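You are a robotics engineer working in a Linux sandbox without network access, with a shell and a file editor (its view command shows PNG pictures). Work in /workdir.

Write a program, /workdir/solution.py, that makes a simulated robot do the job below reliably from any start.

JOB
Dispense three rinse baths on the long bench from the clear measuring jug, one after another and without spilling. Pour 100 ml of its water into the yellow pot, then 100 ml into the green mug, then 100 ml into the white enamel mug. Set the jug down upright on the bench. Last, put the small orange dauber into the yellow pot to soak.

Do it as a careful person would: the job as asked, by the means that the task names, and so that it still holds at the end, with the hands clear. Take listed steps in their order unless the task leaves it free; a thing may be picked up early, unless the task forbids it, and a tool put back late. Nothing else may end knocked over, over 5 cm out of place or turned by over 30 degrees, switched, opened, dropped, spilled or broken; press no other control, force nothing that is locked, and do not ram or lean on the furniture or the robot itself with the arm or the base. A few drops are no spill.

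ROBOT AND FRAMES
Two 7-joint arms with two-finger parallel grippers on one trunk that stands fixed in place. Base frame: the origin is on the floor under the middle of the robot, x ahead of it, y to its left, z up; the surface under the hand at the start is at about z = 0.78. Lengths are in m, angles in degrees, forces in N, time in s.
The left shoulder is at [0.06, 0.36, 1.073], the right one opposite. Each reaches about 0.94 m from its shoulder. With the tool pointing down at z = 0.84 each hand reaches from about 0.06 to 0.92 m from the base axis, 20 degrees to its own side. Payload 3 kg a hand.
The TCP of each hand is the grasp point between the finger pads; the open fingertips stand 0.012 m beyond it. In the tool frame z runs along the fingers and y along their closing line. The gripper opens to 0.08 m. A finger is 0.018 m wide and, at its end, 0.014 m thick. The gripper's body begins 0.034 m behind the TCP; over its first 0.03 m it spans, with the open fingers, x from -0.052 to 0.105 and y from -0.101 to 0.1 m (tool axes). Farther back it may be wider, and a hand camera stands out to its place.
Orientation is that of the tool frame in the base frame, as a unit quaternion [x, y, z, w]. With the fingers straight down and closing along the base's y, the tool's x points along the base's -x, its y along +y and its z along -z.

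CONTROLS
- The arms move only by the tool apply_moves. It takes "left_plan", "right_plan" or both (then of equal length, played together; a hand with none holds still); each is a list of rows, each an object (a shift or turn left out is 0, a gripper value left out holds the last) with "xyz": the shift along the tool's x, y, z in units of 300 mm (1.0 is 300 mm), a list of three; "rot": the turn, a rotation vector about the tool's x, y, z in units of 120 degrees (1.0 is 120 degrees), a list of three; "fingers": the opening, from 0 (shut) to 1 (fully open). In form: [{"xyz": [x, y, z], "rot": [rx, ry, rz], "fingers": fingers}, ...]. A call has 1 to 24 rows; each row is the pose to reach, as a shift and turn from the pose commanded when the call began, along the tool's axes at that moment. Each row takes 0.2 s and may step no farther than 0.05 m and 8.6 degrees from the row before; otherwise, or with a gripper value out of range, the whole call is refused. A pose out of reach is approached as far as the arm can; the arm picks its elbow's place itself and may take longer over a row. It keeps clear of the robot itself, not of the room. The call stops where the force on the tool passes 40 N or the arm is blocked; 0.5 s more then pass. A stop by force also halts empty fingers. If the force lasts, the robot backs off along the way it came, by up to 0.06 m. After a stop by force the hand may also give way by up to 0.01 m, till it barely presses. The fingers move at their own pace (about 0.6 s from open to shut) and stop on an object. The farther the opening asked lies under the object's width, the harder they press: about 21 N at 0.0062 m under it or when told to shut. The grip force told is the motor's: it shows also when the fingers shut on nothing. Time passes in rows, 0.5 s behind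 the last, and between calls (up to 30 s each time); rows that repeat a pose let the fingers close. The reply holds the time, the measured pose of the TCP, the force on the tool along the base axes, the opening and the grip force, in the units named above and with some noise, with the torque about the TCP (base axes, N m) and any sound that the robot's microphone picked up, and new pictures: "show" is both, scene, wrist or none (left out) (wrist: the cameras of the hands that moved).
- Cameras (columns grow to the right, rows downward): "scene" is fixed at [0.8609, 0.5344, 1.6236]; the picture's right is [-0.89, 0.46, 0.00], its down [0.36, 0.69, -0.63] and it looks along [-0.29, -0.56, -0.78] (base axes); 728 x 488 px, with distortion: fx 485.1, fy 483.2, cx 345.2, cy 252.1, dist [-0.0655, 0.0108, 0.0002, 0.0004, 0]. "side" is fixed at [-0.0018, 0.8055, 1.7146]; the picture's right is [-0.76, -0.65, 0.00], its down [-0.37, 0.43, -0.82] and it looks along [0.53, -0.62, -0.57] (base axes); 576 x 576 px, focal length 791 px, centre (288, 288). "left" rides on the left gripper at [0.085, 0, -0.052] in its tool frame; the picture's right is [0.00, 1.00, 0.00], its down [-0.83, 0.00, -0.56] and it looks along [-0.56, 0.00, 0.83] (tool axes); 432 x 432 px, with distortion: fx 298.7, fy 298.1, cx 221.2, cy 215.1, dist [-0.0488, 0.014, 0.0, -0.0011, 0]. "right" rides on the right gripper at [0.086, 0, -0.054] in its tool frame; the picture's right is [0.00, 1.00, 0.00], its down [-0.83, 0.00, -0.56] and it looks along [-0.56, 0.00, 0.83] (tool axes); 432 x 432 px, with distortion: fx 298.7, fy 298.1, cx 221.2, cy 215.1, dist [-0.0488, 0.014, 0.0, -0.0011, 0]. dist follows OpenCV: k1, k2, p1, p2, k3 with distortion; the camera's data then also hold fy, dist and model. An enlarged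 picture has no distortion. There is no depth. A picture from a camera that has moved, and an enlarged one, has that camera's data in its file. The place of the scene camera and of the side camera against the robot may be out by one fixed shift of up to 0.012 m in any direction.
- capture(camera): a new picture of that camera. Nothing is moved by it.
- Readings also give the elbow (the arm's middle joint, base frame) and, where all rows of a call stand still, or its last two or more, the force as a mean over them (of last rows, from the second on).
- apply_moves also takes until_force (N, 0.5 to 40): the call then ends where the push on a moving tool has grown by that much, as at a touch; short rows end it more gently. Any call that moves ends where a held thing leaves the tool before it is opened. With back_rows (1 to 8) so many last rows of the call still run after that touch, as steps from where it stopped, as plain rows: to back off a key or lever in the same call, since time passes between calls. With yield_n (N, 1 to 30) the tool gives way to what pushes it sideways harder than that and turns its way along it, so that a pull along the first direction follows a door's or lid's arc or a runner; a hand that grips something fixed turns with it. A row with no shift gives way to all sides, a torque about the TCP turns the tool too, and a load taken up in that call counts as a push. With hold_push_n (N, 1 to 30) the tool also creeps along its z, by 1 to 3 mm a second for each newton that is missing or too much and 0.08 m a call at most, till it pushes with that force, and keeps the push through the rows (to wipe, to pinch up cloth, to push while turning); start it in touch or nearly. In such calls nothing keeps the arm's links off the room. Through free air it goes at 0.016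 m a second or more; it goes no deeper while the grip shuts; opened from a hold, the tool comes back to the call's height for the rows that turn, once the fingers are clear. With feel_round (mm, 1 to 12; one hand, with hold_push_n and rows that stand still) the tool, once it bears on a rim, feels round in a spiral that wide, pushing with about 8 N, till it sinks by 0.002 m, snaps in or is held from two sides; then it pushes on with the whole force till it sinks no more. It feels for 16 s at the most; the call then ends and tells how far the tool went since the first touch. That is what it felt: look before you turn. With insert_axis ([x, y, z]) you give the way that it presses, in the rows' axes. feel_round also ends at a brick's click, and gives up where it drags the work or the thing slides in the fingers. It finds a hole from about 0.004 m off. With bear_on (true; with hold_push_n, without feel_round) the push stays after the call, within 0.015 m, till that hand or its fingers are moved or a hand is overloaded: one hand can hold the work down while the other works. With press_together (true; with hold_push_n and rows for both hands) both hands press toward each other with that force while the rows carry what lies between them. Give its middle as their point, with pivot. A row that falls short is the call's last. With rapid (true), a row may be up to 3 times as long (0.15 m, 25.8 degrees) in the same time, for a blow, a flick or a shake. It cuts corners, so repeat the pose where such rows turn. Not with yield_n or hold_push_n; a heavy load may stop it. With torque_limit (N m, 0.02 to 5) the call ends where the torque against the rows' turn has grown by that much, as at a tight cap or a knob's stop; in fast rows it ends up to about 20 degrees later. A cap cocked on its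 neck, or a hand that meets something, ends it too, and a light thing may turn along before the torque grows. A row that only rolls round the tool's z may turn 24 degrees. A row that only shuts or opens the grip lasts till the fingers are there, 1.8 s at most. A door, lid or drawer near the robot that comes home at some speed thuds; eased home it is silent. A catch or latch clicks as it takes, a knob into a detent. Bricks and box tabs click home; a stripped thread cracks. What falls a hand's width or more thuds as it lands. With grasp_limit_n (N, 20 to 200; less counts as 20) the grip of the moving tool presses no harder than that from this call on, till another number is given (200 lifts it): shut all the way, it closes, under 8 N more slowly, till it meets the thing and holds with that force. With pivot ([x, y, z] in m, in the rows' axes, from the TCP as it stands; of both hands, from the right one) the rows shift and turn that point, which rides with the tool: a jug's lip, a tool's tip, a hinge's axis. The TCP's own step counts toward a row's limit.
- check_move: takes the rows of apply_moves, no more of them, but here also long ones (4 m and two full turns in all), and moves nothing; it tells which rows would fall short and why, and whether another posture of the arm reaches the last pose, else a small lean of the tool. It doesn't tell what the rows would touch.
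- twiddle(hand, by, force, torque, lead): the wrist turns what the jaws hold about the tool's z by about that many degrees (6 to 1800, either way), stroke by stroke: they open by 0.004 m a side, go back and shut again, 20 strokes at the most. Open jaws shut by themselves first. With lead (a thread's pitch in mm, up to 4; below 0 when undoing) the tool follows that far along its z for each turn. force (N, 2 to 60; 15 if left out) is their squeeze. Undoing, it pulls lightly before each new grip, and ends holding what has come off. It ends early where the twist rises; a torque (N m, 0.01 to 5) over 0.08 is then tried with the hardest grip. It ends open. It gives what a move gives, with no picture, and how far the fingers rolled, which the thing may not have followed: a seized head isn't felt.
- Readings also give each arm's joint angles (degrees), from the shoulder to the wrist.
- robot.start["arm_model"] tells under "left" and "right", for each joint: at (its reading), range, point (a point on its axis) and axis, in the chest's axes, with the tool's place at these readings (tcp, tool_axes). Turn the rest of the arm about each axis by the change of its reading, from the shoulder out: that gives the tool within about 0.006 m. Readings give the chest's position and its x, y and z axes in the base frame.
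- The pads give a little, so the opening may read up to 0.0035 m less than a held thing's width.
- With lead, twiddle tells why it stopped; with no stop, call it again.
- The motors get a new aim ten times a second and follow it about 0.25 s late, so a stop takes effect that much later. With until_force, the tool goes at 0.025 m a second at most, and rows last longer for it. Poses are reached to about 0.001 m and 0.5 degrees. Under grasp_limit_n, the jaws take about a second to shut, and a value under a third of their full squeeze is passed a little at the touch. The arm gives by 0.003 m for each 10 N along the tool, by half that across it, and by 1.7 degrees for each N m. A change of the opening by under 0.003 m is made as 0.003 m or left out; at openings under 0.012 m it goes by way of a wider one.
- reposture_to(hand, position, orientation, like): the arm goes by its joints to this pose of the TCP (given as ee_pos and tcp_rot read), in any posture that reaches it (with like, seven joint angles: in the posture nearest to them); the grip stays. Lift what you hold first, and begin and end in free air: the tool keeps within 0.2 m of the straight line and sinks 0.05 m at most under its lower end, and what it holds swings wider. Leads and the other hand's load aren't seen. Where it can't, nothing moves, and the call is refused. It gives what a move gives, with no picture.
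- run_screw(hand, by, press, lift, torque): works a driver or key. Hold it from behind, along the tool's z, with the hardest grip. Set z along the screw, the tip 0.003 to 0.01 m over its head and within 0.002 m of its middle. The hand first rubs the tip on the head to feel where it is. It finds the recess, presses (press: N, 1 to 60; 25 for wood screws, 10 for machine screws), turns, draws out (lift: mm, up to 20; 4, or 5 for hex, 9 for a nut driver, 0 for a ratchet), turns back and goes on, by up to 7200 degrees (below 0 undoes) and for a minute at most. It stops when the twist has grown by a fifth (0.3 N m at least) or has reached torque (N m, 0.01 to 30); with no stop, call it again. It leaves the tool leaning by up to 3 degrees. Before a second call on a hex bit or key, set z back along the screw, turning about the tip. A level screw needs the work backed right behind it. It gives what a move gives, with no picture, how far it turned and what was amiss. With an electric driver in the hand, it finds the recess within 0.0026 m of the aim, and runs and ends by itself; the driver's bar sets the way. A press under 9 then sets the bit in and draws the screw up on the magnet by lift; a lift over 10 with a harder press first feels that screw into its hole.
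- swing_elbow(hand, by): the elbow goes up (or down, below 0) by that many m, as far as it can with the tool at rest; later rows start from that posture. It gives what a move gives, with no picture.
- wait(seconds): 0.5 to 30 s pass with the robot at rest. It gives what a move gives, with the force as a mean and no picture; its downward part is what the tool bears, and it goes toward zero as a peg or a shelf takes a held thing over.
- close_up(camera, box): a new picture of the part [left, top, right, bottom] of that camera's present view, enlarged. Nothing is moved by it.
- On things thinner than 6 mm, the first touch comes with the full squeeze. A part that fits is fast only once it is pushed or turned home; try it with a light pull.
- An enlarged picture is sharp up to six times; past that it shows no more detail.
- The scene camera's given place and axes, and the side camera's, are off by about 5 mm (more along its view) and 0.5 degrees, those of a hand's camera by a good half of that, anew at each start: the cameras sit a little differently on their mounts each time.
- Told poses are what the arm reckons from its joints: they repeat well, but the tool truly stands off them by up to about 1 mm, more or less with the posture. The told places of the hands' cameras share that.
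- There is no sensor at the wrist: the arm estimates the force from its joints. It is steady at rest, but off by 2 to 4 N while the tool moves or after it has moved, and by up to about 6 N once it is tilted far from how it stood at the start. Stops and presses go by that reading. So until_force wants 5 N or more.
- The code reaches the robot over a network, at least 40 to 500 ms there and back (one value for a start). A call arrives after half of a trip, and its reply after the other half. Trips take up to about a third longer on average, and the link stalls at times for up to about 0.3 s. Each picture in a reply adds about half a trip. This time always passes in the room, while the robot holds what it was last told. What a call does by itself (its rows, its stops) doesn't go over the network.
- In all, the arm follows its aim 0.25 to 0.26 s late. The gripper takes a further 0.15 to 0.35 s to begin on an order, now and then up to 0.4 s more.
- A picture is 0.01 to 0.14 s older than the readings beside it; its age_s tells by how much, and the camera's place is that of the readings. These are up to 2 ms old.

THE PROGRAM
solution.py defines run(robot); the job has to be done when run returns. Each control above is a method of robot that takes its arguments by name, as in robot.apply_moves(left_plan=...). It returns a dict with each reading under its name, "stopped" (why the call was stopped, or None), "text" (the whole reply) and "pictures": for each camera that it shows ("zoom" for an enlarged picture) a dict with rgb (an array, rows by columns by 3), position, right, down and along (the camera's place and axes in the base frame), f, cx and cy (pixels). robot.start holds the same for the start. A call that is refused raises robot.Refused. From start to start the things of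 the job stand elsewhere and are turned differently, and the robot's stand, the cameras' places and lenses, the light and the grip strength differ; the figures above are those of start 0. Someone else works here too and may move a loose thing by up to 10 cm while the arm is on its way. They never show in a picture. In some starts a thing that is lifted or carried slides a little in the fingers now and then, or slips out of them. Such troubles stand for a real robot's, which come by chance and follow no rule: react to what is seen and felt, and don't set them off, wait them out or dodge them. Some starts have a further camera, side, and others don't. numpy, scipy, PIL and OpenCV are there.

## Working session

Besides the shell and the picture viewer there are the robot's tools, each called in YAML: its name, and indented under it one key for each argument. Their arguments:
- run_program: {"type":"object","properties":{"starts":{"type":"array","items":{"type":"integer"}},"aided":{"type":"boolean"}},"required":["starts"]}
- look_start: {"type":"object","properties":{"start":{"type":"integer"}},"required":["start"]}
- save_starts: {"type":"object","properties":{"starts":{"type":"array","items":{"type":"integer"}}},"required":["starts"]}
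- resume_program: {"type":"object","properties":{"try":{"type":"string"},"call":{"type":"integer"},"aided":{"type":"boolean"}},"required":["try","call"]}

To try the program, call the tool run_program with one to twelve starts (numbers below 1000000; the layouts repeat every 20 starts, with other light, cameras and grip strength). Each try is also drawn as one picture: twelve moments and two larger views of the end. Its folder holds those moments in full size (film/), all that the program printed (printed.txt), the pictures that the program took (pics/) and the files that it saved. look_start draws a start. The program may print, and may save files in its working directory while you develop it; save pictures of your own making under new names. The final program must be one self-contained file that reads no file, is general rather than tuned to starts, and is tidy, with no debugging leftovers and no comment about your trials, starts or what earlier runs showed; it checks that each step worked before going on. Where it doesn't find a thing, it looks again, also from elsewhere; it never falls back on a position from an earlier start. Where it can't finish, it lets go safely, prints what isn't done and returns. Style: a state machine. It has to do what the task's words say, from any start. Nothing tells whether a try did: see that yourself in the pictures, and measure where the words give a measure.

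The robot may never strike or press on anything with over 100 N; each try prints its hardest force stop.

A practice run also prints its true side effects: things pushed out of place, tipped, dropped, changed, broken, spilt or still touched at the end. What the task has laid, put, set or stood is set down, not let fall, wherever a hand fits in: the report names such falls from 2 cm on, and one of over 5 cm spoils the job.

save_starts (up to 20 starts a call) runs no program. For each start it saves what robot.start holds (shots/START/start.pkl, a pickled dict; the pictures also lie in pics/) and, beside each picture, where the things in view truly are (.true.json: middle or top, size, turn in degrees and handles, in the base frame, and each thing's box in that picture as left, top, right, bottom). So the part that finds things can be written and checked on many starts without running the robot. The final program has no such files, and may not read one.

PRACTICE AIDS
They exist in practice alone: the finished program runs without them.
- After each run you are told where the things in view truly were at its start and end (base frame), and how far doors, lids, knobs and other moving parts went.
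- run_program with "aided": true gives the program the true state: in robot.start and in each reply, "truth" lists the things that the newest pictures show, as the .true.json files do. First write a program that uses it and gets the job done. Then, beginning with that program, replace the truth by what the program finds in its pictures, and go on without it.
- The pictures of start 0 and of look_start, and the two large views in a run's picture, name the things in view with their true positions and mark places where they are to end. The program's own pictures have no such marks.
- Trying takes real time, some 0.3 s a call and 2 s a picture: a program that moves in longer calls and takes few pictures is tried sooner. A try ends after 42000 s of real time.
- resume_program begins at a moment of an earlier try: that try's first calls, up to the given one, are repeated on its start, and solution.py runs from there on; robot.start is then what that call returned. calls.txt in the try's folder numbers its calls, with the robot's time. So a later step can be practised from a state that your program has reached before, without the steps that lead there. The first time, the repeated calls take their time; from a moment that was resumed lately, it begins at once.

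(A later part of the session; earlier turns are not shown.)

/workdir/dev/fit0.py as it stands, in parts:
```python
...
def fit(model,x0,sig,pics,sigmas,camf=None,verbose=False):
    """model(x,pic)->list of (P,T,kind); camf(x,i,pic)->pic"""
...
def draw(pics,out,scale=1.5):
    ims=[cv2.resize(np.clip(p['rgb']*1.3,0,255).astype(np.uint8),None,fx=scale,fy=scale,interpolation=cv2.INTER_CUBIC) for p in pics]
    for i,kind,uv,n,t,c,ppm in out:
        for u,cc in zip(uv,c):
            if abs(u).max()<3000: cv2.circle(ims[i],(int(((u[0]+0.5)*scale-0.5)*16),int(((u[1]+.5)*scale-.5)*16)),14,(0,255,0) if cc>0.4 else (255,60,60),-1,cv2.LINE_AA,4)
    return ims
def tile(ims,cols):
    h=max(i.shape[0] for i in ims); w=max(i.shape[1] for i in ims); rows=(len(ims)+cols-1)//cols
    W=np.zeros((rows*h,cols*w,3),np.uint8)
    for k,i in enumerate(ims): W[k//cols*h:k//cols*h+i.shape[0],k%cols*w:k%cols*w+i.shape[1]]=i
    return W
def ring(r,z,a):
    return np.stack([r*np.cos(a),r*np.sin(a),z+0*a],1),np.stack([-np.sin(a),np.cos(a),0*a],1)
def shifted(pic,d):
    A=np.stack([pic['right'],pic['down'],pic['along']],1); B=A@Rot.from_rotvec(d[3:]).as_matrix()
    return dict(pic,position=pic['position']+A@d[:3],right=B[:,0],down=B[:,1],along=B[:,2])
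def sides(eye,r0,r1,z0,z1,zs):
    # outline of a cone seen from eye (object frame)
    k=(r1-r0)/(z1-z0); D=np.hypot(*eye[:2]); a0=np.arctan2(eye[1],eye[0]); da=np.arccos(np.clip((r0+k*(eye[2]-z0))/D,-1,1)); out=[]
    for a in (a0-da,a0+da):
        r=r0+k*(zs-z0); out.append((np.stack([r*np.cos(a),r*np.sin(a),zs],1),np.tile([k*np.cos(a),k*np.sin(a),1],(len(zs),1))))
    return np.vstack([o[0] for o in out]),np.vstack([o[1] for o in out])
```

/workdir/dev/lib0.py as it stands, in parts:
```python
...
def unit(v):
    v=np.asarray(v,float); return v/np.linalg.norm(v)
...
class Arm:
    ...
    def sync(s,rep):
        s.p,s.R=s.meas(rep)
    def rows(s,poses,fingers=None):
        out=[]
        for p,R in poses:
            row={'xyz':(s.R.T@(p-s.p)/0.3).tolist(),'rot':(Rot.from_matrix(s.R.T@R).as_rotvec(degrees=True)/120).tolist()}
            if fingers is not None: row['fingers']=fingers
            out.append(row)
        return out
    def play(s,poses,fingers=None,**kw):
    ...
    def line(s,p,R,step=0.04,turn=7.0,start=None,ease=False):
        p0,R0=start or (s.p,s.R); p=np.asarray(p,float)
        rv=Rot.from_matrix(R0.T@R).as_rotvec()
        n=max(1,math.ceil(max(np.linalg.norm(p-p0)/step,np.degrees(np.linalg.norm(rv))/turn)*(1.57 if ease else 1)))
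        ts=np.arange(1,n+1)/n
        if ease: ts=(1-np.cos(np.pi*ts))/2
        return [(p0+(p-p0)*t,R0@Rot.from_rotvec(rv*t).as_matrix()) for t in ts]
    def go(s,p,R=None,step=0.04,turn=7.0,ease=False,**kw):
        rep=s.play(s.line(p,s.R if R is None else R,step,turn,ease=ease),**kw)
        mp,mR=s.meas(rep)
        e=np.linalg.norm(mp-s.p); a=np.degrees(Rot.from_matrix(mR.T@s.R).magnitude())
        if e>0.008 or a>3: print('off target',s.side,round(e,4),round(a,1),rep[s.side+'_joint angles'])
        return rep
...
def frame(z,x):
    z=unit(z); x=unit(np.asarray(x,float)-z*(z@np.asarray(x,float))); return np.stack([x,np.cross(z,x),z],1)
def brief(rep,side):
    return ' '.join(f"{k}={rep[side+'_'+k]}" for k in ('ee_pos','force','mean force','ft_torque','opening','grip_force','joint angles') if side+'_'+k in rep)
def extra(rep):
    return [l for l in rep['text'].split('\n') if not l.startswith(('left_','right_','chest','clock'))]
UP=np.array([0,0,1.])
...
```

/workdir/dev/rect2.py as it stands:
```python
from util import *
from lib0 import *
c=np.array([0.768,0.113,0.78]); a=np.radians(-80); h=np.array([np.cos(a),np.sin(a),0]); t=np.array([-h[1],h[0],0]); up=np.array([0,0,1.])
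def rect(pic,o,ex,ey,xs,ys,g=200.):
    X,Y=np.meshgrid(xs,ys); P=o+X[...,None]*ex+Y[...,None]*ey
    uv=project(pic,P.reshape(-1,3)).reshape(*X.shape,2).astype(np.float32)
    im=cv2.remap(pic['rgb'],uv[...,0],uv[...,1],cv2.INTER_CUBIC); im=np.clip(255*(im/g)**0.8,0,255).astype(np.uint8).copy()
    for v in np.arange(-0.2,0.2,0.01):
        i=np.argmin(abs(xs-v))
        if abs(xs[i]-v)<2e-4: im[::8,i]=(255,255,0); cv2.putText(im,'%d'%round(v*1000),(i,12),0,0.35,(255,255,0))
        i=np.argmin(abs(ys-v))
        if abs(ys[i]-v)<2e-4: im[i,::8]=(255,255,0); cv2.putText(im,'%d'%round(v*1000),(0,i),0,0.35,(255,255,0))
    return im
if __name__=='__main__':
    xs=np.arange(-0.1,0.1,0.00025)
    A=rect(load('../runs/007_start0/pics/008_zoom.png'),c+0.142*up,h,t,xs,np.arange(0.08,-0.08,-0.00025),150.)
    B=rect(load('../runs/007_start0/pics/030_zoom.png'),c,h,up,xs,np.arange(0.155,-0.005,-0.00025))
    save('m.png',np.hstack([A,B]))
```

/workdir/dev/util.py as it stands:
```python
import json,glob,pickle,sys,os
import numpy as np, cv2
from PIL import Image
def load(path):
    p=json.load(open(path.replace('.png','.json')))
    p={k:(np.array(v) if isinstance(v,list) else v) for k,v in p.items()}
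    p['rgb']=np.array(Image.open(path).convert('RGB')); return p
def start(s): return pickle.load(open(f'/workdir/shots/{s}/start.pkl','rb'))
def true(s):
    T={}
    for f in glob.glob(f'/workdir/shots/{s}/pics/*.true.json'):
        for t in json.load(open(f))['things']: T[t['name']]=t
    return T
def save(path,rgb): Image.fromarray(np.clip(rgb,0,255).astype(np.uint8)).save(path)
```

```bash
cd /workdir/dev; cat > fitcups.py <<'E'
from fit0 import *
from rect2 import rect
D='../runs/007_start0/pics/'
xj=np.load('jugfit.npy'); M={'l':xj[18:24]+[0,0,-0.0046,0,0,0],'r':xj[24:30]+[0,0,-0.0046,0,0,0]}
ims=[]
for name,fs,cam,c,p0 in (('enamel',['041','046','052'],'l',[0.556,0.166],[0.043,0.079,0.039,0.079,0.039,0.040,0.036,0.005]),('mug',['058','063','069'],'l',[0.489,0.033],[0.039,0.093,0.036,0.095,0.037,0.039,0.033,0.008]),('pot',['079','084','090'],'r',[0.719,-0.147],[0.0372,0.1,0.034,0.1,0.033,0.037,0.03,0.006])):
    pics=[shifted(load(D+f+'_zoom.png'),M[cam]) for f in fs]
    def model(x,pic):
        o=np.array([x[0],x[1],0.78]); ro,zo,ri,zi,r0,r1,rf,zf=x[2:]; eye=pic['position']-o; a0=np.arctan2(eye[1],eye[0]); a=np.linspace(-np.pi,np.pi,60,endpoint=False)
        C=[(*ring(ro,zo,a0+np.pi+np.linspace(-1.6,1.6,30)),'step'),(*ring(ri,zi,a),'step'),(*sides(eye,r0,r1,0,zi,np.linspace(0.015,zi-0.025,10)),'step')]
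        if eye[2]>2*np.hypot(*eye[:2]): C.append((*ring(rf,zf,a0+np.pi+np.linspace(-1.3,1.3,30)),'step'))
        return [(o+P,T,k) for P,T,k in C]
    x,out,H=fit(model,c+p0,[0.003]*10,pics,[0.002,0.0015,0.001,0.001,0.0007,0.0005,0.0005,0.0004])
    print(name,np.round(x,4)); ims+=draw(pics,out,0.9)
    if name!='pot':
        a=np.radians(1 if name=='enamel' else -19); pp=pics[1]; ims.append(cv2.resize(rect(pp,np.array([x[0],x[1],0.78]),np.array([np.cos(a),np.sin(a),0]),UP,np.arange(-0.01,0.1,0.00025),np.arange(0.105,-0.005,-0.00025)),(388,388)))
p=shifted(load(D+'102_zoom.png'),M['r']); o=np.array([0.639,-0.093,0.78]); e=p['position']-o; t=unit(np.cross(UP,e))
ims.append(cv2.resize(rect(p,o,t,UP,np.arange(-0.04,0.04,0.0002),np.arange(0.068,-0.012,-0.0002)),(388,388)))
save('m.png',tile(ims,4))
E
python3 fitcups.py; cat > fingshape.py <<'E'
from fit0 import *
from rect2 import rect
xj=np.load('jugfit.npy'); M=xj[24:30]+[0,0,-0.0046,0,0,0]
D='../runs/003_start0/pics/'
o=np.array([0.5494,0.1004,1.0997])
A=rect(shifted(load(D+'006_zoom.png'),M),o+[0,-0.009,0],np.array([1.,0,0]),UP,np.arange(-0.04,0.04,0.000125),np.arange(0.06,-0.02,-0.000125))
B=rect(shifted(load(D+'008_zoom.png'),M),o,np.array([1.,0,0]),UP,np.arange(-0.11,0.11,0.00025),np.arange(0.14,-0.02,-0.00025))
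save('m2.png',tile([A,B],2))
E
python3 fingshape.py
```

```text
enamel [0.5563 0.1656 0.0417 0.0765 0.0416 0.0765 0.0408 0.0408 0.0375 0.0042]
mug [0.4892 0.0325 0.0386 0.0942 0.0384 0.0944 0.038  0.0399 0.0337 0.0085]
pot [ 0.7187 -0.1471  0.0379  0.0986  0.0368  0.0999  0.0334  0.0383  0.0291
  0.0065]
```

View /workdir/dev/m.png

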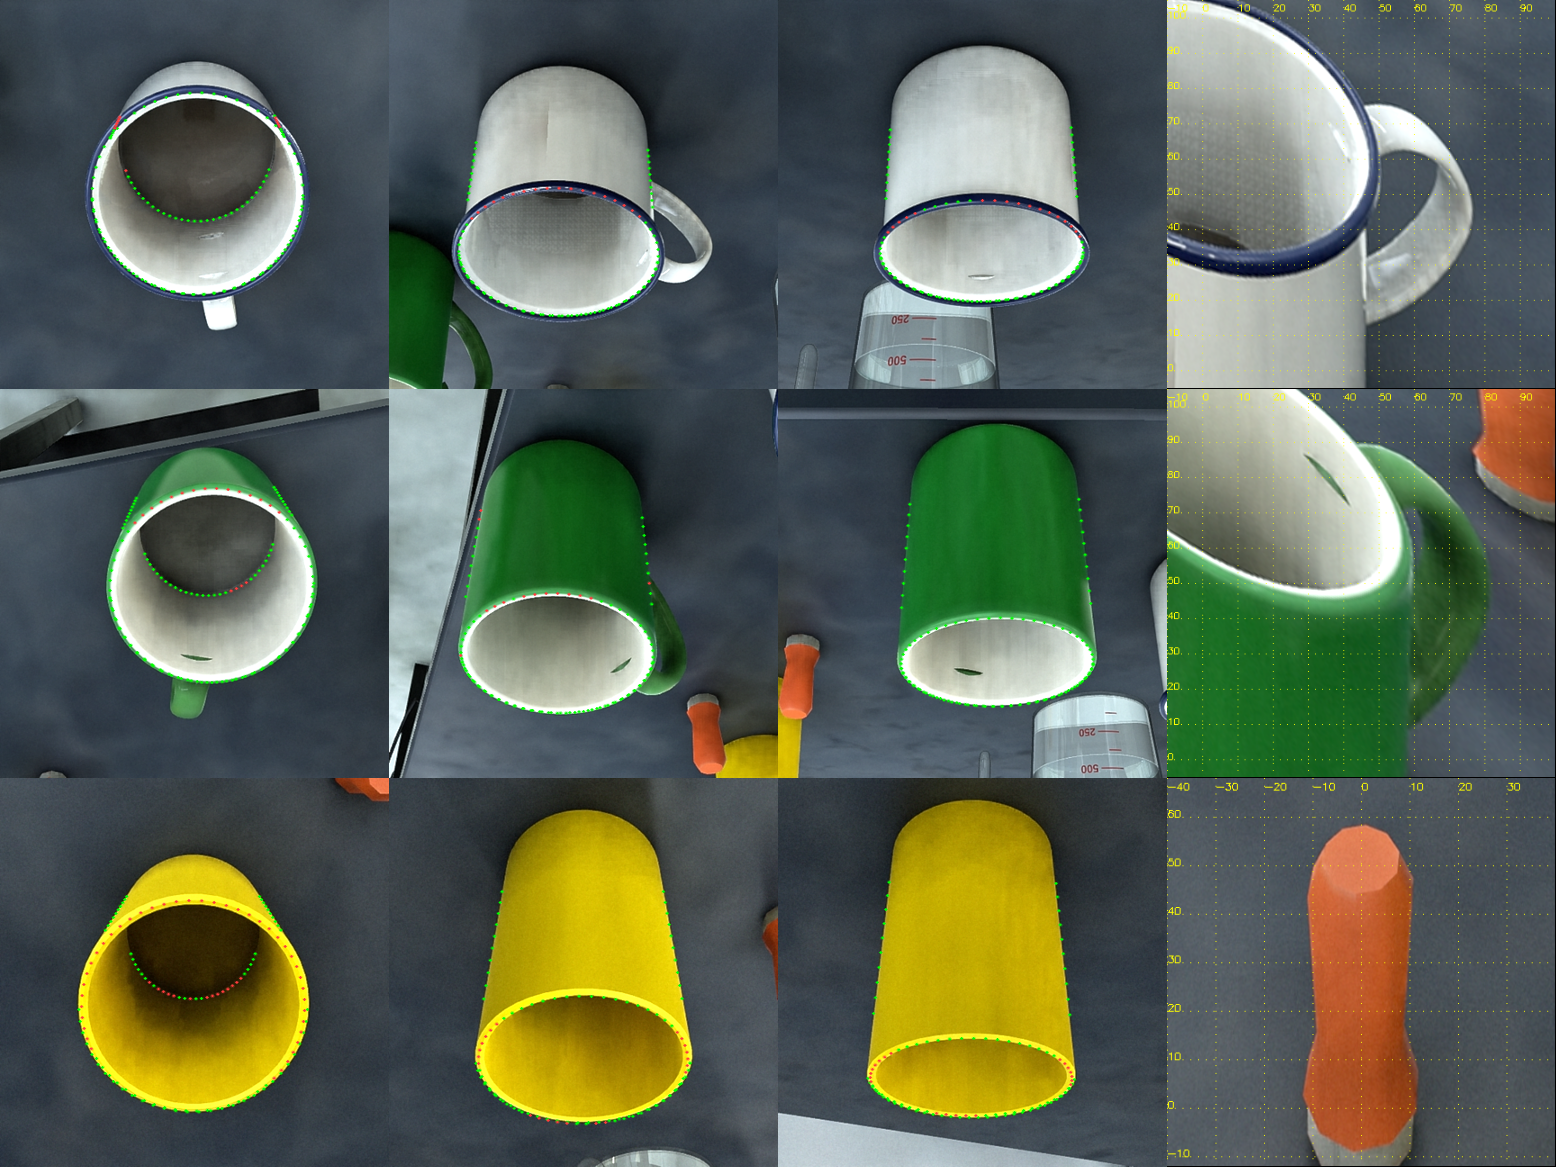

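View /workdir/dev/m2.png

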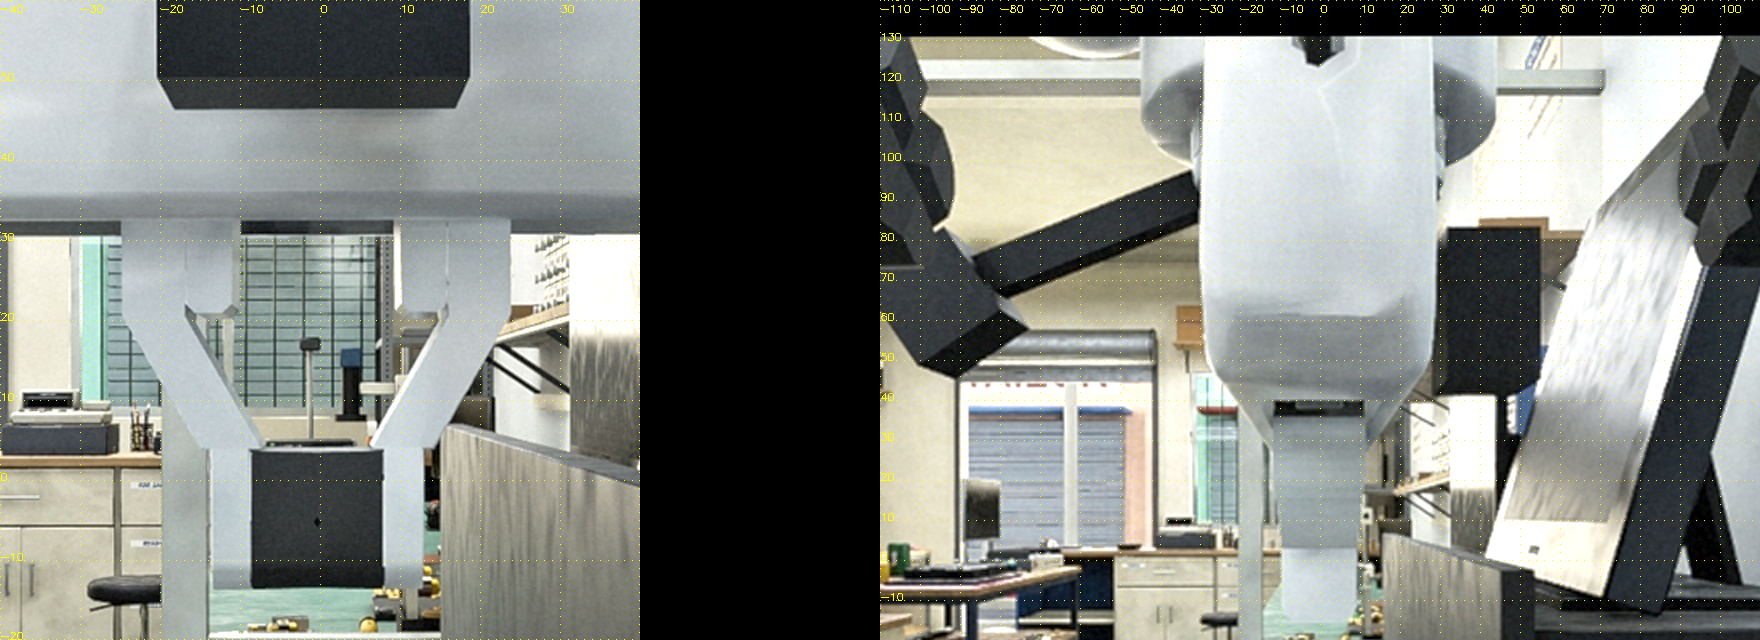

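```bash
cd /workdir; cat > dev/e6.py <<'E'
def run(robot):
    A={'left':Arm(robot,'left'),'right':Arm(robot,'right')}
    log=[]
    lip=np.array([0.070,0,0.1445])
    def pose(th,az,lipw,flip):
        Rw=Rot.from_euler('ZY',[az,th],degrees=True).as_matrix()
        return lipw+Rw@(np.array([-0.078,0,0.117])-lip),Rw@frame(-UP,[0,flip,0])
    def seg(side,poses,tag):
        a=A[side]; q0=a.last[side+'_joint angles']; t0=a.last['clock']
        chk=robot.check_move(**{side+'_plan':a.rows(poses)})['text']
        rep=a.play(poses); print(tag,rep[side+'_joint angles'],rep[side+'_elbow'],round(rep['clock']-t0,1),chk[:200] if 'short' in chk else '')
        log.append((side,q0,poses,rep[side+'_joint angles'],'short' in chk,tag)); return 'short' not in chk
    for side,other,cases in (('left','right',[((0.6,-0.15),140,1),((0.6,-0.15),100,-1),((0.5,0.1),180,1),((0.55,0.15),250,-1),((0.55,0.15),60,-1),((0.5,0.0),200,-1)]),):
        rep=A[other].go([0.35,-0.55,1.25])
        home=(np.array([0.55,0.2,1.2]),frame(-UP,[-1,0,0]))
        for xy,az,flip in cases:
            a=A[side]
            t=time.time(); rep=robot.reposture_to(hand=side,position=home[0].tolist(),orientation=Rot.from_matrix(home[1]).as_quat().tolist(),like=[10,-10,5,115,0,72,15]); a.last=rep; a.sync(rep); print('home',brief(rep,side),rep['clock'],extra(rep))
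            lw=np.array([*xy,1.0])
            p,R=pose(0,az,lw+0.12*UP,flip)
            path=a.line(p,R,0.03,6)
            if not all(seg(side,path[i:i+8],'go') for i in range(0,len(path),8)): continue
            ths=np.arange(4,81,4); path=[pose(t,az,lw+0.12*UP*max(0,1-t/50),flip) for t in ths]
            ok=all(seg(side,path[i:i+5],f'az{az} th{ths[i+4]}') for i in range(0,20,5))
            if ok: all(seg(side,path[::-1][i:i+10],'back') for i in (0,10))
            else: a.go(a.p+0.1*UP)
    pickle.dump(log,open('ctl.pkl','wb'))
E
cat dev/lib0.py dev/e6.py > solution.py
```

```text
(no output)
```

run_program:
  starts: [12]
  aided: true

```text
start 12: the program ran to its end; ended at 91 s after 70 calls; force stops 0; side effects: none; picture: runs/008_start12/film.png
truly, at the start (base frame, m): measuring jug middle [0.853, 0.205, 0.852], turned 49.0 degrees; yellow pot middle [0.77, -0.049, 0.83], turned 150.0 degrees; mug middle [0.575, -0.093, 0.827], turned 67.0 degrees; enamel mug middle [0.678, 0.139, 0.82], turned -104.0 degrees; long bench top top [0.71, 0.0, 0.78], turned 180.0 degrees; mask dauber middle [0.614, -0.201, 0.807], turned 77.0 degrees
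truly, at the end (base frame, m): measuring jug middle [0.853, 0.205, 0.852], turned 49.0 degrees; yellow pot middle [0.77, -0.049, 0.83], turned 150.0 degrees; mug middle [0.575, -0.093, 0.827], turned 67.0 degrees; enamel mug middle [0.678, 0.139, 0.82], turned -104.0 degrees; long bench top top [0.71, 0.0, 0.78], turned 180.0 degrees; mask dauber middle [0.614, -0.201, 0.807], turned 77.0 degrees
0119, 0.1221, 1.2849] 1.8 
back [115.1, 32.3, -89.9, 129.2, 33.4, 14.2, 97.0] [0.0632, 0.172, 1.3401] 2.9 
back [81.1, 31.1, -69.8, 96.1, 29.6, 70.9, 96.0] [0.166, 0.187, 1.329] 2.9 
home ee_pos=[0.5501, 0.2005, 1.2004] force=[0.3, 0.0, -1.1] ft_torque=[0.01, -0.09, 0.05] opening=0.0801 grip_force=0.2 joint angles=[10.9, -8.6, 6.6, 109.3, 1.0, 79.2, 17.2] 44.1 []
go [7.1, -1.2, 0.4, 116.9, 0.0, 64.4, -12.6] [0.1349, 0.3499, 1.3911] 2.0 
az250 th20 [9.2, -2.6, 4.1, 119.4, -22.4, 62.6, 3.8] [0.1259, 0.3431, 1.3919] 1.9 
az250 th40 [12.2, -1.5, 8.8, 120.6, -43.3, 68.8, 20.1] [0.129, 0.3321, 1.3907] 1.9 
az250 th60 [17.3, 2.2, 13.8, 118.9, -59.2, 83.5, 32.2] [0.142, 0.3141, 1.386] 1.9 
az250 th80 [23.8, 9.0, 17.7, 115.1, -71.9, 103.2, 38.2] [0.1658, 0.2859, 1.3732] 1.8 
back [12.8, -0.9, 10.0, 120.6, -46.9, 70.9, 23.2] [0.131, 0.3289, 1.3901] 2.9 
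back [7.0, -1.7, 1.5, 117.6, -4.1, 63.3, -9.9] [0.1321, 0.349, 1.3909] 2.9 
home ee_pos=[0.5499, 0.2003, 1.2003] force=[1.7, 1.6, 0.4] ft_torque=[-0.17, 0.11, 0.02] opening=0.0801 grip_force=0.1 joint angles=[10.7, -8.7, 6.8, 109.4, 1.0, 79.2, 17.2] 61.0 []
go [10.5, -9.0, 13.2, 114.5, 2.2, 74.2, 69.1] [0.0861, 0.3359, 1.398] 2.4 
go [-13.2, -9.6, 42.0, 117.3, 6.9, 70.1, 118.5] [0.0801, 0.3078, 1.3949] 2.7 
SHORT ['left hand out of reach, approached as far as the arm can: row 8 (row 8: joint 2, 7 at its end (1 is at the shoulder); short by 0.01 m and 6.0 degrees)']
go [-83.2, -98.7, 53.4, 111.2, 84.6, 127.5, 118.9] [0.0881, 0.0351, 1.0738] 2.8 left hand would fall short: row 8 (row 8: joint 2, 7 at its end (1 is at the shoulder); short by 0.01 m and 6.0 degrees; another posture of the arm reaches the last pose)
home ee_pos=[0.5507, 0.1996, 1.2003] force=[0.3, 0.8, 0.4] ft_torque=[-0.1, -0.06, 0.06] opening=0.0801 grip_force=0.0 joint angles=[10.6, -8.5, 7.0, 109.1, 1.0, 79.4, 17.3] 73.0 []
go [14.9, 8.7, 11.1, 99.0, -1.5, 72.5, -20.5] [0.18, 0.312, 1.3729] 2.9 
go [16.1, 18.9, 14.0, 90.6, -4.5, 71.2, -39.1] [0.2249, 0.2911, 1.3459] 1.8 
az200 th20 [20.5, 11.6, 11.6, 103.8, -21.9, 54.1, -26.8] [0.1879, 0.2941, 1.3661] 2.0 
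az200 th40 [25.6, 6.6, 9.5, 114.1, -49.3, 45.1, -3.8] [0.1598, 0.297, 1.378] 1.9 
az200 th60 [30.5, 2.5, 10.8, 120.6, -76.2, 51.8, 20.2] [0.134, 0.2981, 1.3849] 1.8 
az200 th80 [35.2, 0.2, 15.2, 126.2, -93.4, 68.4, 35.3] [0.113, 0.296, 1.3891] 1.8 
back [26.4, 6.0, 9.7, 115.6, -55.9, 45.6, 2.4] [0.1559, 0.297, 1.379] 2.9 
back [16.9, 17.0, 13.6, 93.8, -7.4, 66.9, -37.6] [0.2161, 0.2919, 1.352] 2.8
```

```bash
cd /workdir; d=$(ls -d runs/* | tail -1); ls $d; cut -c1-260 $d/printed.txt | head -40
```

```text
calls.txt
ctl.pkl
film
film.png
pics
printed.txt
solution.py
home ee_pos=[0.5503, 0.2004, 1.1995] force=[-0.1, -0.6, -1.8] ft_torque=[0.12, -0.07, 0.11] opening=0.0801 grip_force=0.1 joint angles=[9.9, -8.5, 7.5, 109.2, 1.2, 79.4, 17.1] 4.5 []
go [21.9, 22.9, 14.6, 76.4, -5.5, 81.3, 59.9] [0.235, 0.268, 1.333] 2.5 
SHORT ['left hand out of reach, approached as far as the arm can: row 4 (row 4: the arm is stretched; short by 0.011 m and 1.0 degrees)']
go [34.7, 55.0, 11.1, 25.7, -9.3, 99.6, 73.9] [0.3022, 0.1729, 1.1882] 2.1 left hand would fall short: row 4, 5, 6, 7, 8 (row 4: the arm is stretched; short by 0.011 m and 1.0 degrees; no clear posture reaches the last pose from here)
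home ee_pos=[0.5497, 0.2005, 1.2004] force=[0.9, -1.3, -0.7] ft_torque=[0.08, -0.04, 0.05] opening=0.0801 grip_force=0.0 joint angles=[13.8, -8.6, 3.9, 109.4, 0.5, 79.2, 17.9] 12.4 []
go [20.6, 5.2, 10.1, 97.4, -1.0, 77.7, -16.0] [0.1569, 0.3079, 1.38] 2.4 
go [26.2, 25.1, 17.5, 74.7, -7.4, 81.4, -50.8] [0.233, 0.247, 1.3258] 2.5 
SHORT ['left hand out of reach, approached as far as the arm can: row 6 (row 6: the arm is stretched; short by 0.004 m and 1.0 degrees)']
go [39.1, 55.8, 19.2, 26.2, -16.1, 99.0, -80.6] [0.2802, 0.1471, 1.1862] 2.1 left hand would fall short: row 6, 7, 8 (row 6: the arm is stretched; short by 0.004 m and 1.0 degrees; no clear posture reaches the last pose from here; it does with the tool turned 
home ee_pos=[0.5499, 0.2001, 1.1996] force=[0.4, -0.4, -0.8] ft_torque=[0.11, -0.05, 0.03] opening=0.0801 grip_force=0.2 joint angles=[15.4, -8.7, 2.5, 109.6, 0.4, 78.9, 17.6] 22.7 []
go [15.8, 3.0, 5.6, 103.6, -0.3, 73.4, 66.8] [0.1528, 0.3249, 1.384] 2.5 
go [16.8, 16.2, 8.1, 93.9, -2.4, 70.3, 115.8] [0.216, 0.3011, 1.3541] 2.4 
az180 th20 [57.2, 8.0, -33.1, 111.8, -5.8, 43.5, 119.0] [0.1591, 0.29, 1.3761] 2.1 
az180 th40 [113.7, 19.1, -90.1, 128.4, 1.7, 15.7, 118.6] [0.0939, 0.2322, 1.3721] 1.9 
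az180 th60 [123.1, 34.3, -96.0, 141.0, 12.0, -8.1, 119.8] [0.0348, 0.1719, 1.339] 1.9 
az180 th80 [126.3, 48.6, -92.5, 149.2, 27.9, -27.4, 119.8] [-0.0119, 0.1221, 1.2849] 1.8 
back [115.1, 32.3, -89.9, 129.2, 33.4, 14.2, 97.0] [0.0632, 0.172, 1.3401] 2.9 
back [81.1, 31.1, -69.8, 96.1, 29.6, 70.9, 96.0] [0.166, 0.187, 1.329] 2.9 
home ee_pos=[0.5501, 0.2005, 1.2004] force=[0.3, 0.0, -1.1] ft_torque=[0.01, -0.09, 0.05] opening=0.0801 grip_force=0.2 joint angles=[10.9, -8.6, 6.6, 109.3, 1.0, 79.2, 17.2] 44.1 []
go [7.1, -1.2, 0.4, 116.9, 0.0, 64.4, -12.6] [0.1349, 0.3499, 1.3911] 2.0 
az250 th20 [9.2, -2.6, 4.1, 119.4, -22.4, 62.6, 3.8] [0.1259, 0.3431, 1.3919] 1.9 
az250 th40 [12.2, -1.5, 8.8, 120.6, -43.3, 68.8, 20.1] [0.129, 0.3321, 1.3907] 1.9 
az250 th60 [17.3, 2.2, 13.8, 118.9, -59.2, 83.5, 32.2] [0.142, 0.3141, 1.386] 1.9 
az250 th80 [23.8, 9.0, 17.7, 115.1, -71.9, 103.2, 38.2] [0.1658, 0.2859, 1.3732] 1.8 
back [12.8, -0.9, 10.0, 120.6, -46.9, 70.9, 23.2] [0.131, 0.3289, 1.3901] 2.9 
back [7.0, -1.7, 1.5, 117.6, -4.1, 63.3, -9.9] [0.1321, 0.349, 1.3909] 2.9 
home ee_pos=[0.5499, 0.2003, 1.2003] force=[1.7, 1.6, 0.4] ft_torque=[-0.17, 0.11, 0.02] opening=0.0801 grip_force=0.1 joint angles=[10.7, -8.7, 6.8, 109.4, 1.0, 79.2, 17.2] 61.0 []
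go [10.5, -9.0, 13.2, 114.5, 2.2, 74.2, 69.1] [0.0861, 0.3359, 1.398] 2.4 
go [-13.2, -9.6, 42.0, 117.3, 6.9, 70.1, 118.5] [0.0801, 0.3078, 1.3949] 2.7 
SHORT ['left hand out of reach, approached as far as the arm can: row 8 (row 8: joint 2, 7 at its end (1 is at the shoulder); short by 0.01 m and 6.0 degrees)']
go [-83.2, -98.7, 53.4, 111.2, 84.6, 127.5, 118.9] [0.0881, 0.0351, 1.0738] 2.8 left hand would fall short: row 8 (row 8: joint 2, 7 at its end (1 is at the shoulder); short by 0.01 m and 6.0 degrees; another posture of the arm reaches the last pose)
home ee_pos=[0.5507, 0.1996, 1.2003] force=[0.3, 0.8, 0.4] ft_torque=[-0.1, -0.06, 0.06] opening=0.0801 grip_force=0.0 joint angles=[10.6, -8.5, 7.0, 109.1, 1.0, 79.4, 17.3] 73.0 []
go [14.9, 8.7, 11.1, 99.0, -1.5, 72.5, -20.5] [0.18, 0.312, 1.3729] 2.9 
go [16.1, 18.9, 14.0, 90.6, -4.5, 71.2, -39.1] [0.2249, 0.2911, 1.3459] 1.8 
az200 th20 [20.5, 11.6, 11.6, 103.8, -21.9, 54.1, -26.8] [0.1879, 0.2941, 1.3661] 2.0 
az200 th40 [25.6, 6.6, 9.5, 114.1, -49.3, 45.1, -3.8] [0.1598, 0.297, 1.378] 1.9 
az200 th60 [30.5, 2.5, 10.8, 120.6, -76.2, 51.8, 20.2] [0.134, 0.2981, 1.3849] 1.8 
az200 th80 [35.2, 0.2, 15.2, 126.2, -93.4, 68.4, 35.3] [0.113, 0.296, 1.3891] 1.8 
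back [26.4, 6.0, 9.7, 115.6, -55.9, 45.6, 2.4] [0.1559, 0.297, 1.379] 2.9 
back [16.9, 17.0, 13.6, 93.8, -7.4, 66.9, -37.6] [0.2161, 0.2919, 1.352] 2.8 
```

```bash
cd /workdir; ls; ls dev runs; wc -l dev/*.py; cat dev/lib0.py
```

```text
dev
pics
runs
shots
solution.py
start0
dev:
e1.py
e2.py
e3.py
e4.py
e5.py
e6.py
fing.py
fing2.py
fingshape.py
fit0.py
fitall.py
fitcups.py
fitjug.py
jugfit.npy
lib0.py
m.png
m2.png
mont.py
ortho.py
rect.py
rect2.py
scene0.png
scene1.png
scene2.png
scene3.png
scene4.png
summ.py
util.py

runs:
002_start0
003_start0
004_start0
005_start0
006_start0
007_start0
008_start12
   23 dev/e1.py
   30 dev/e2.py
   22 dev/e3.py
   30 dev/e4.py
   31 dev/e5.py
   27 dev/e6.py
    7 dev/fing.py
   19 dev/fing2.py
    8 dev/fingshape.py
   61 dev/fit0.py
   17 dev/fitall.py
   19 dev/fitcups.py
   33 dev/fitjug.py
  113 dev/lib0.py
   12 dev/mont.py
   15 dev/ortho.py
   17 dev/rect.py
   18 dev/rect2.py
   10 dev/summ.py
   14 dev/util.py
  526 total
import numpy as np, cv2, pickle, time, math
from scipy.spatial.transform import Rotation as Rot, Slerp

def unit(v):
    v=np.asarray(v,float); return v/np.linalg.norm(v)
def project(pic,P):
    d=np.atleast_2d(P)-pic['position']
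    z=d@pic['along']; x=d@pic['right']/z; y=d@pic['down']/z
    if 'dist' in pic and pic['dist'] is not None:
        k1,k2,p1,p2,k3=pic['dist']; r2=x*x+y*y; s=1+k1*r2+k2*r2*r2+k3*r2**3
        x,y=x*s+2*p1*x*y+p2*(r2+2*x*x), y*s+p1*(r2+2*y*y)+2*p2*x*y
    return np.stack([pic['f']*x+pic['cx'],pic.get('fy',pic['f'])*y+pic['cy']],-1)
CAM_OFF=np.array([0.0855,0,-0.053])
CAM_R=np.array([[0,1,0],[-0.8266,0,-0.5628],[-0.5628,0,0.8266]]).T  # columns right, down, along in the tool frame
class Arm:
    def __init__(s,robot,side):
        s.r=robot; s.side=side; s.last=robot.start; s.sync(robot.start); s.f=1.0
    def meas(s,rep=None):
        rep=rep or s.last
        return np.array(rep[s.side+'_ee_pos'],float),Rot.from_quat(rep[s.side+'_tcp_rot']).as_matrix()
    def sync(s,rep):
        s.p,s.R=s.meas(rep)
    def rows(s,poses,fingers=None):
        out=[]
        for p,R in poses:
            row={'xyz':(s.R.T@(p-s.p)/0.3).tolist(),'rot':(Rot.from_matrix(s.R.T@R).as_rotvec(degrees=True)/120).tolist()}
            if fingers is not None: row['fingers']=fingers
            out.append(row)
        return out
    def play(s,poses,fingers=None,**kw):
        rep=None
        show=kw.pop('show',None)
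        i=0
        while i<len(poses):
            n=0
            while n<24 and i+n<len(poses) and np.linalg.norm(poses[i+n][0]-s.p)<0.29 and Rot.from_matrix(s.R.T@poses[i+n][1]).magnitude()<2.0: n+=1
            ch=poses[i:i+n]; i+=n
            k=dict(kw)
            if show and i>=len(poses): k['show']=show
            rep=s.r.apply_moves(**{s.side+'_plan':s.rows(ch,fingers)},**k); s.last=rep
            if rep['stopped']:
                print('STOPPED',rep['stopped']); s.sync(rep); return rep
            if s.side+' hand out of reach' in rep['text']:
                print('SHORT',[l for l in rep['text'].split('\n') if 'out of reach' in l]); s.sync(rep); return rep
            s.p,s.R=ch[-1]
        return rep
    def line(s,p,R,step=0.04,turn=7.0,start=None,ease=False):
        p0,R0=start or (s.p,s.R); p=np.asarray(p,float)
        rv=Rot.from_matrix(R0.T@R).as_rotvec()
        n=max(1,math.ceil(max(np.linalg.norm(p-p0)/step,np.degrees(np.linalg.norm(rv))/turn)*(1.57 if ease else 1)))
        ts=np.arange(1,n+1)/n
        if ease: ts=(1-np.cos(np.pi*ts))/2
        return [(p0+(p-p0)*t,R0@Rot.from_rotvec(rv*t).as_matrix()) for t in ts]
    def go(s,p,R=None,step=0.04,turn=7.0,ease=False,**kw):
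        rep=s.play(s.line(p,s.R if R is None else R,step,turn,ease=ease),**kw)
        mp,mR=s.meas(rep)
        e=np.linalg.norm(mp-s.p); a=np.degrees(Rot.from_matrix(mR.T@s.R).magnitude())
        if e>0.008 or a>3: print('off target',s.side,round(e,4),round(a,1),rep[s.side+'_joint angles'])
        return rep
    def grip(s,f,n=2,**kw):
        return s.play([(s.p,s.R)]*n,fingers=f,**kw)
def cam_pose(eye,target,down_hint):
    a=unit(np.asarray(target,float)-eye); d=unit(down_hint-a*(a@down_hint)); r=np.cross(d,a)
    R=np.stack([r,d,a],1)@np.linalg.inv(CAM_R); R=Rot.from_matrix(R).as_matrix()
    return np.asarray(eye)-R@CAM_OFF,R
def truth(rep):
    return {t['name']:t for t in (rep['truth']['things'] if isinstance(rep['truth'],dict) else rep['truth'])}
def zoom(robot,cam,pic,c,rad):
    uv=project(pic,c)[0]; d=(np.asarray(c)-pic['position'])@pic['along']; h=pic['f']*rad/d
    H,W=pic['rgb'].shape[:2]
    box=[int(max(0,uv[0]-h)),int(max(0,uv[1]-h)),int(min(W,uv[0]+h)),int(min(H,uv[1]+h))]
    return robot.close_up(camera=cam,box=box)

class Kin:
    def __init__(s,m,chest):
        s.q0=np.radians(m['at']); s.lim=np.radians(m['range']); s.pt=np.array(m['point'])+chest
        s.ax=np.array([unit(a) for a in m['axis']]); s.tcp=np.array(m['tcp'])+chest
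        s.R0=Rot.from_matrix(np.array(m['tool_axes']).T).as_matrix()
        s.K=np.array([[[0,-a[2],a[1]],[a[2],0,-a[0]],[-a[1],a[0],0]] for a in s.ax]); s.K2=s.K@s.K
    def fk(s,q):
        R=np.eye(3); t=np.zeros(3); P=np.empty((7,3)); A=np.empty((7,3))
        d=q-s.q0
        for i in range(7):
            P[i]=R@s.pt[i]+t; A[i]=R@s.ax[i]
            Ri=np.eye(3)+math.sin(d[i])*s.K[i]+(1-math.cos(d[i]))*s.K2[i]
            t=t+R@(s.pt[i]-Ri@s.pt[i]); R=R@Ri
        return R@s.tcp+t,R@s.R0,P,A
    def ik(s,p,R,q,n=60):
        q=np.array(q,float)
        for _ in range(n):
            p1,R1,P,A=s.fk(q)
            e=np.r_[p-p1,0.3*Rot.from_matrix(R@R1.T).as_rotvec()]
            if np.linalg.norm(e)<2e-4: break
            J=np.vstack([np.cross(A,p1-P).T,0.3*A.T])
            dq=J.T@np.linalg.solve(J@J.T+1e-3*np.eye(6),e)
            q=np.clip(q+dq*min(1,0.3/max(abs(dq))),s.lim[:,0]+0.02,s.lim[:,1]-0.02)
        return q,np.linalg.norm(e)
def frame(z,x):
    z=unit(z); x=unit(np.asarray(x,float)-z*(z@np.asarray(x,float))); return np.stack([x,np.cross(z,x),z],1)
def brief(rep,side):
    return ' '.join(f"{k}={rep[side+'_'+k]}" for k in ('ee_pos','force','mean force','ft_torque','opening','grip_force','joint angles') if side+'_'+k in rep)
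def extra(rep):
    return [l for l in rep['text'].split('\n') if not l.startswith(('left_','right_','chest','clock'))]
UP=np.array([0,0,1.])
def jug_truth(rep):
    J=truth(rep)['measuring jug']; a=np.radians(J['yaw']); h=np.array([np.cos(a),np.sin(a),0])
    o=np.array(J['centre'])-0.015*h; o[2]=0.78
    return o,h
def jt(rep):
    J=truth(rep).get('measuring jug')
    return J and (J['centre'],J['yaw'],J['tilt'],J['foot_top_z'],J['handles'])
def ft(rep,side):
    return f"F={rep.get(side+'_mean force',rep[side+'_force'])} T={rep[side+'_ft_torque']} o={rep[side+'_opening']} g={rep[side+'_grip_force']}"
```

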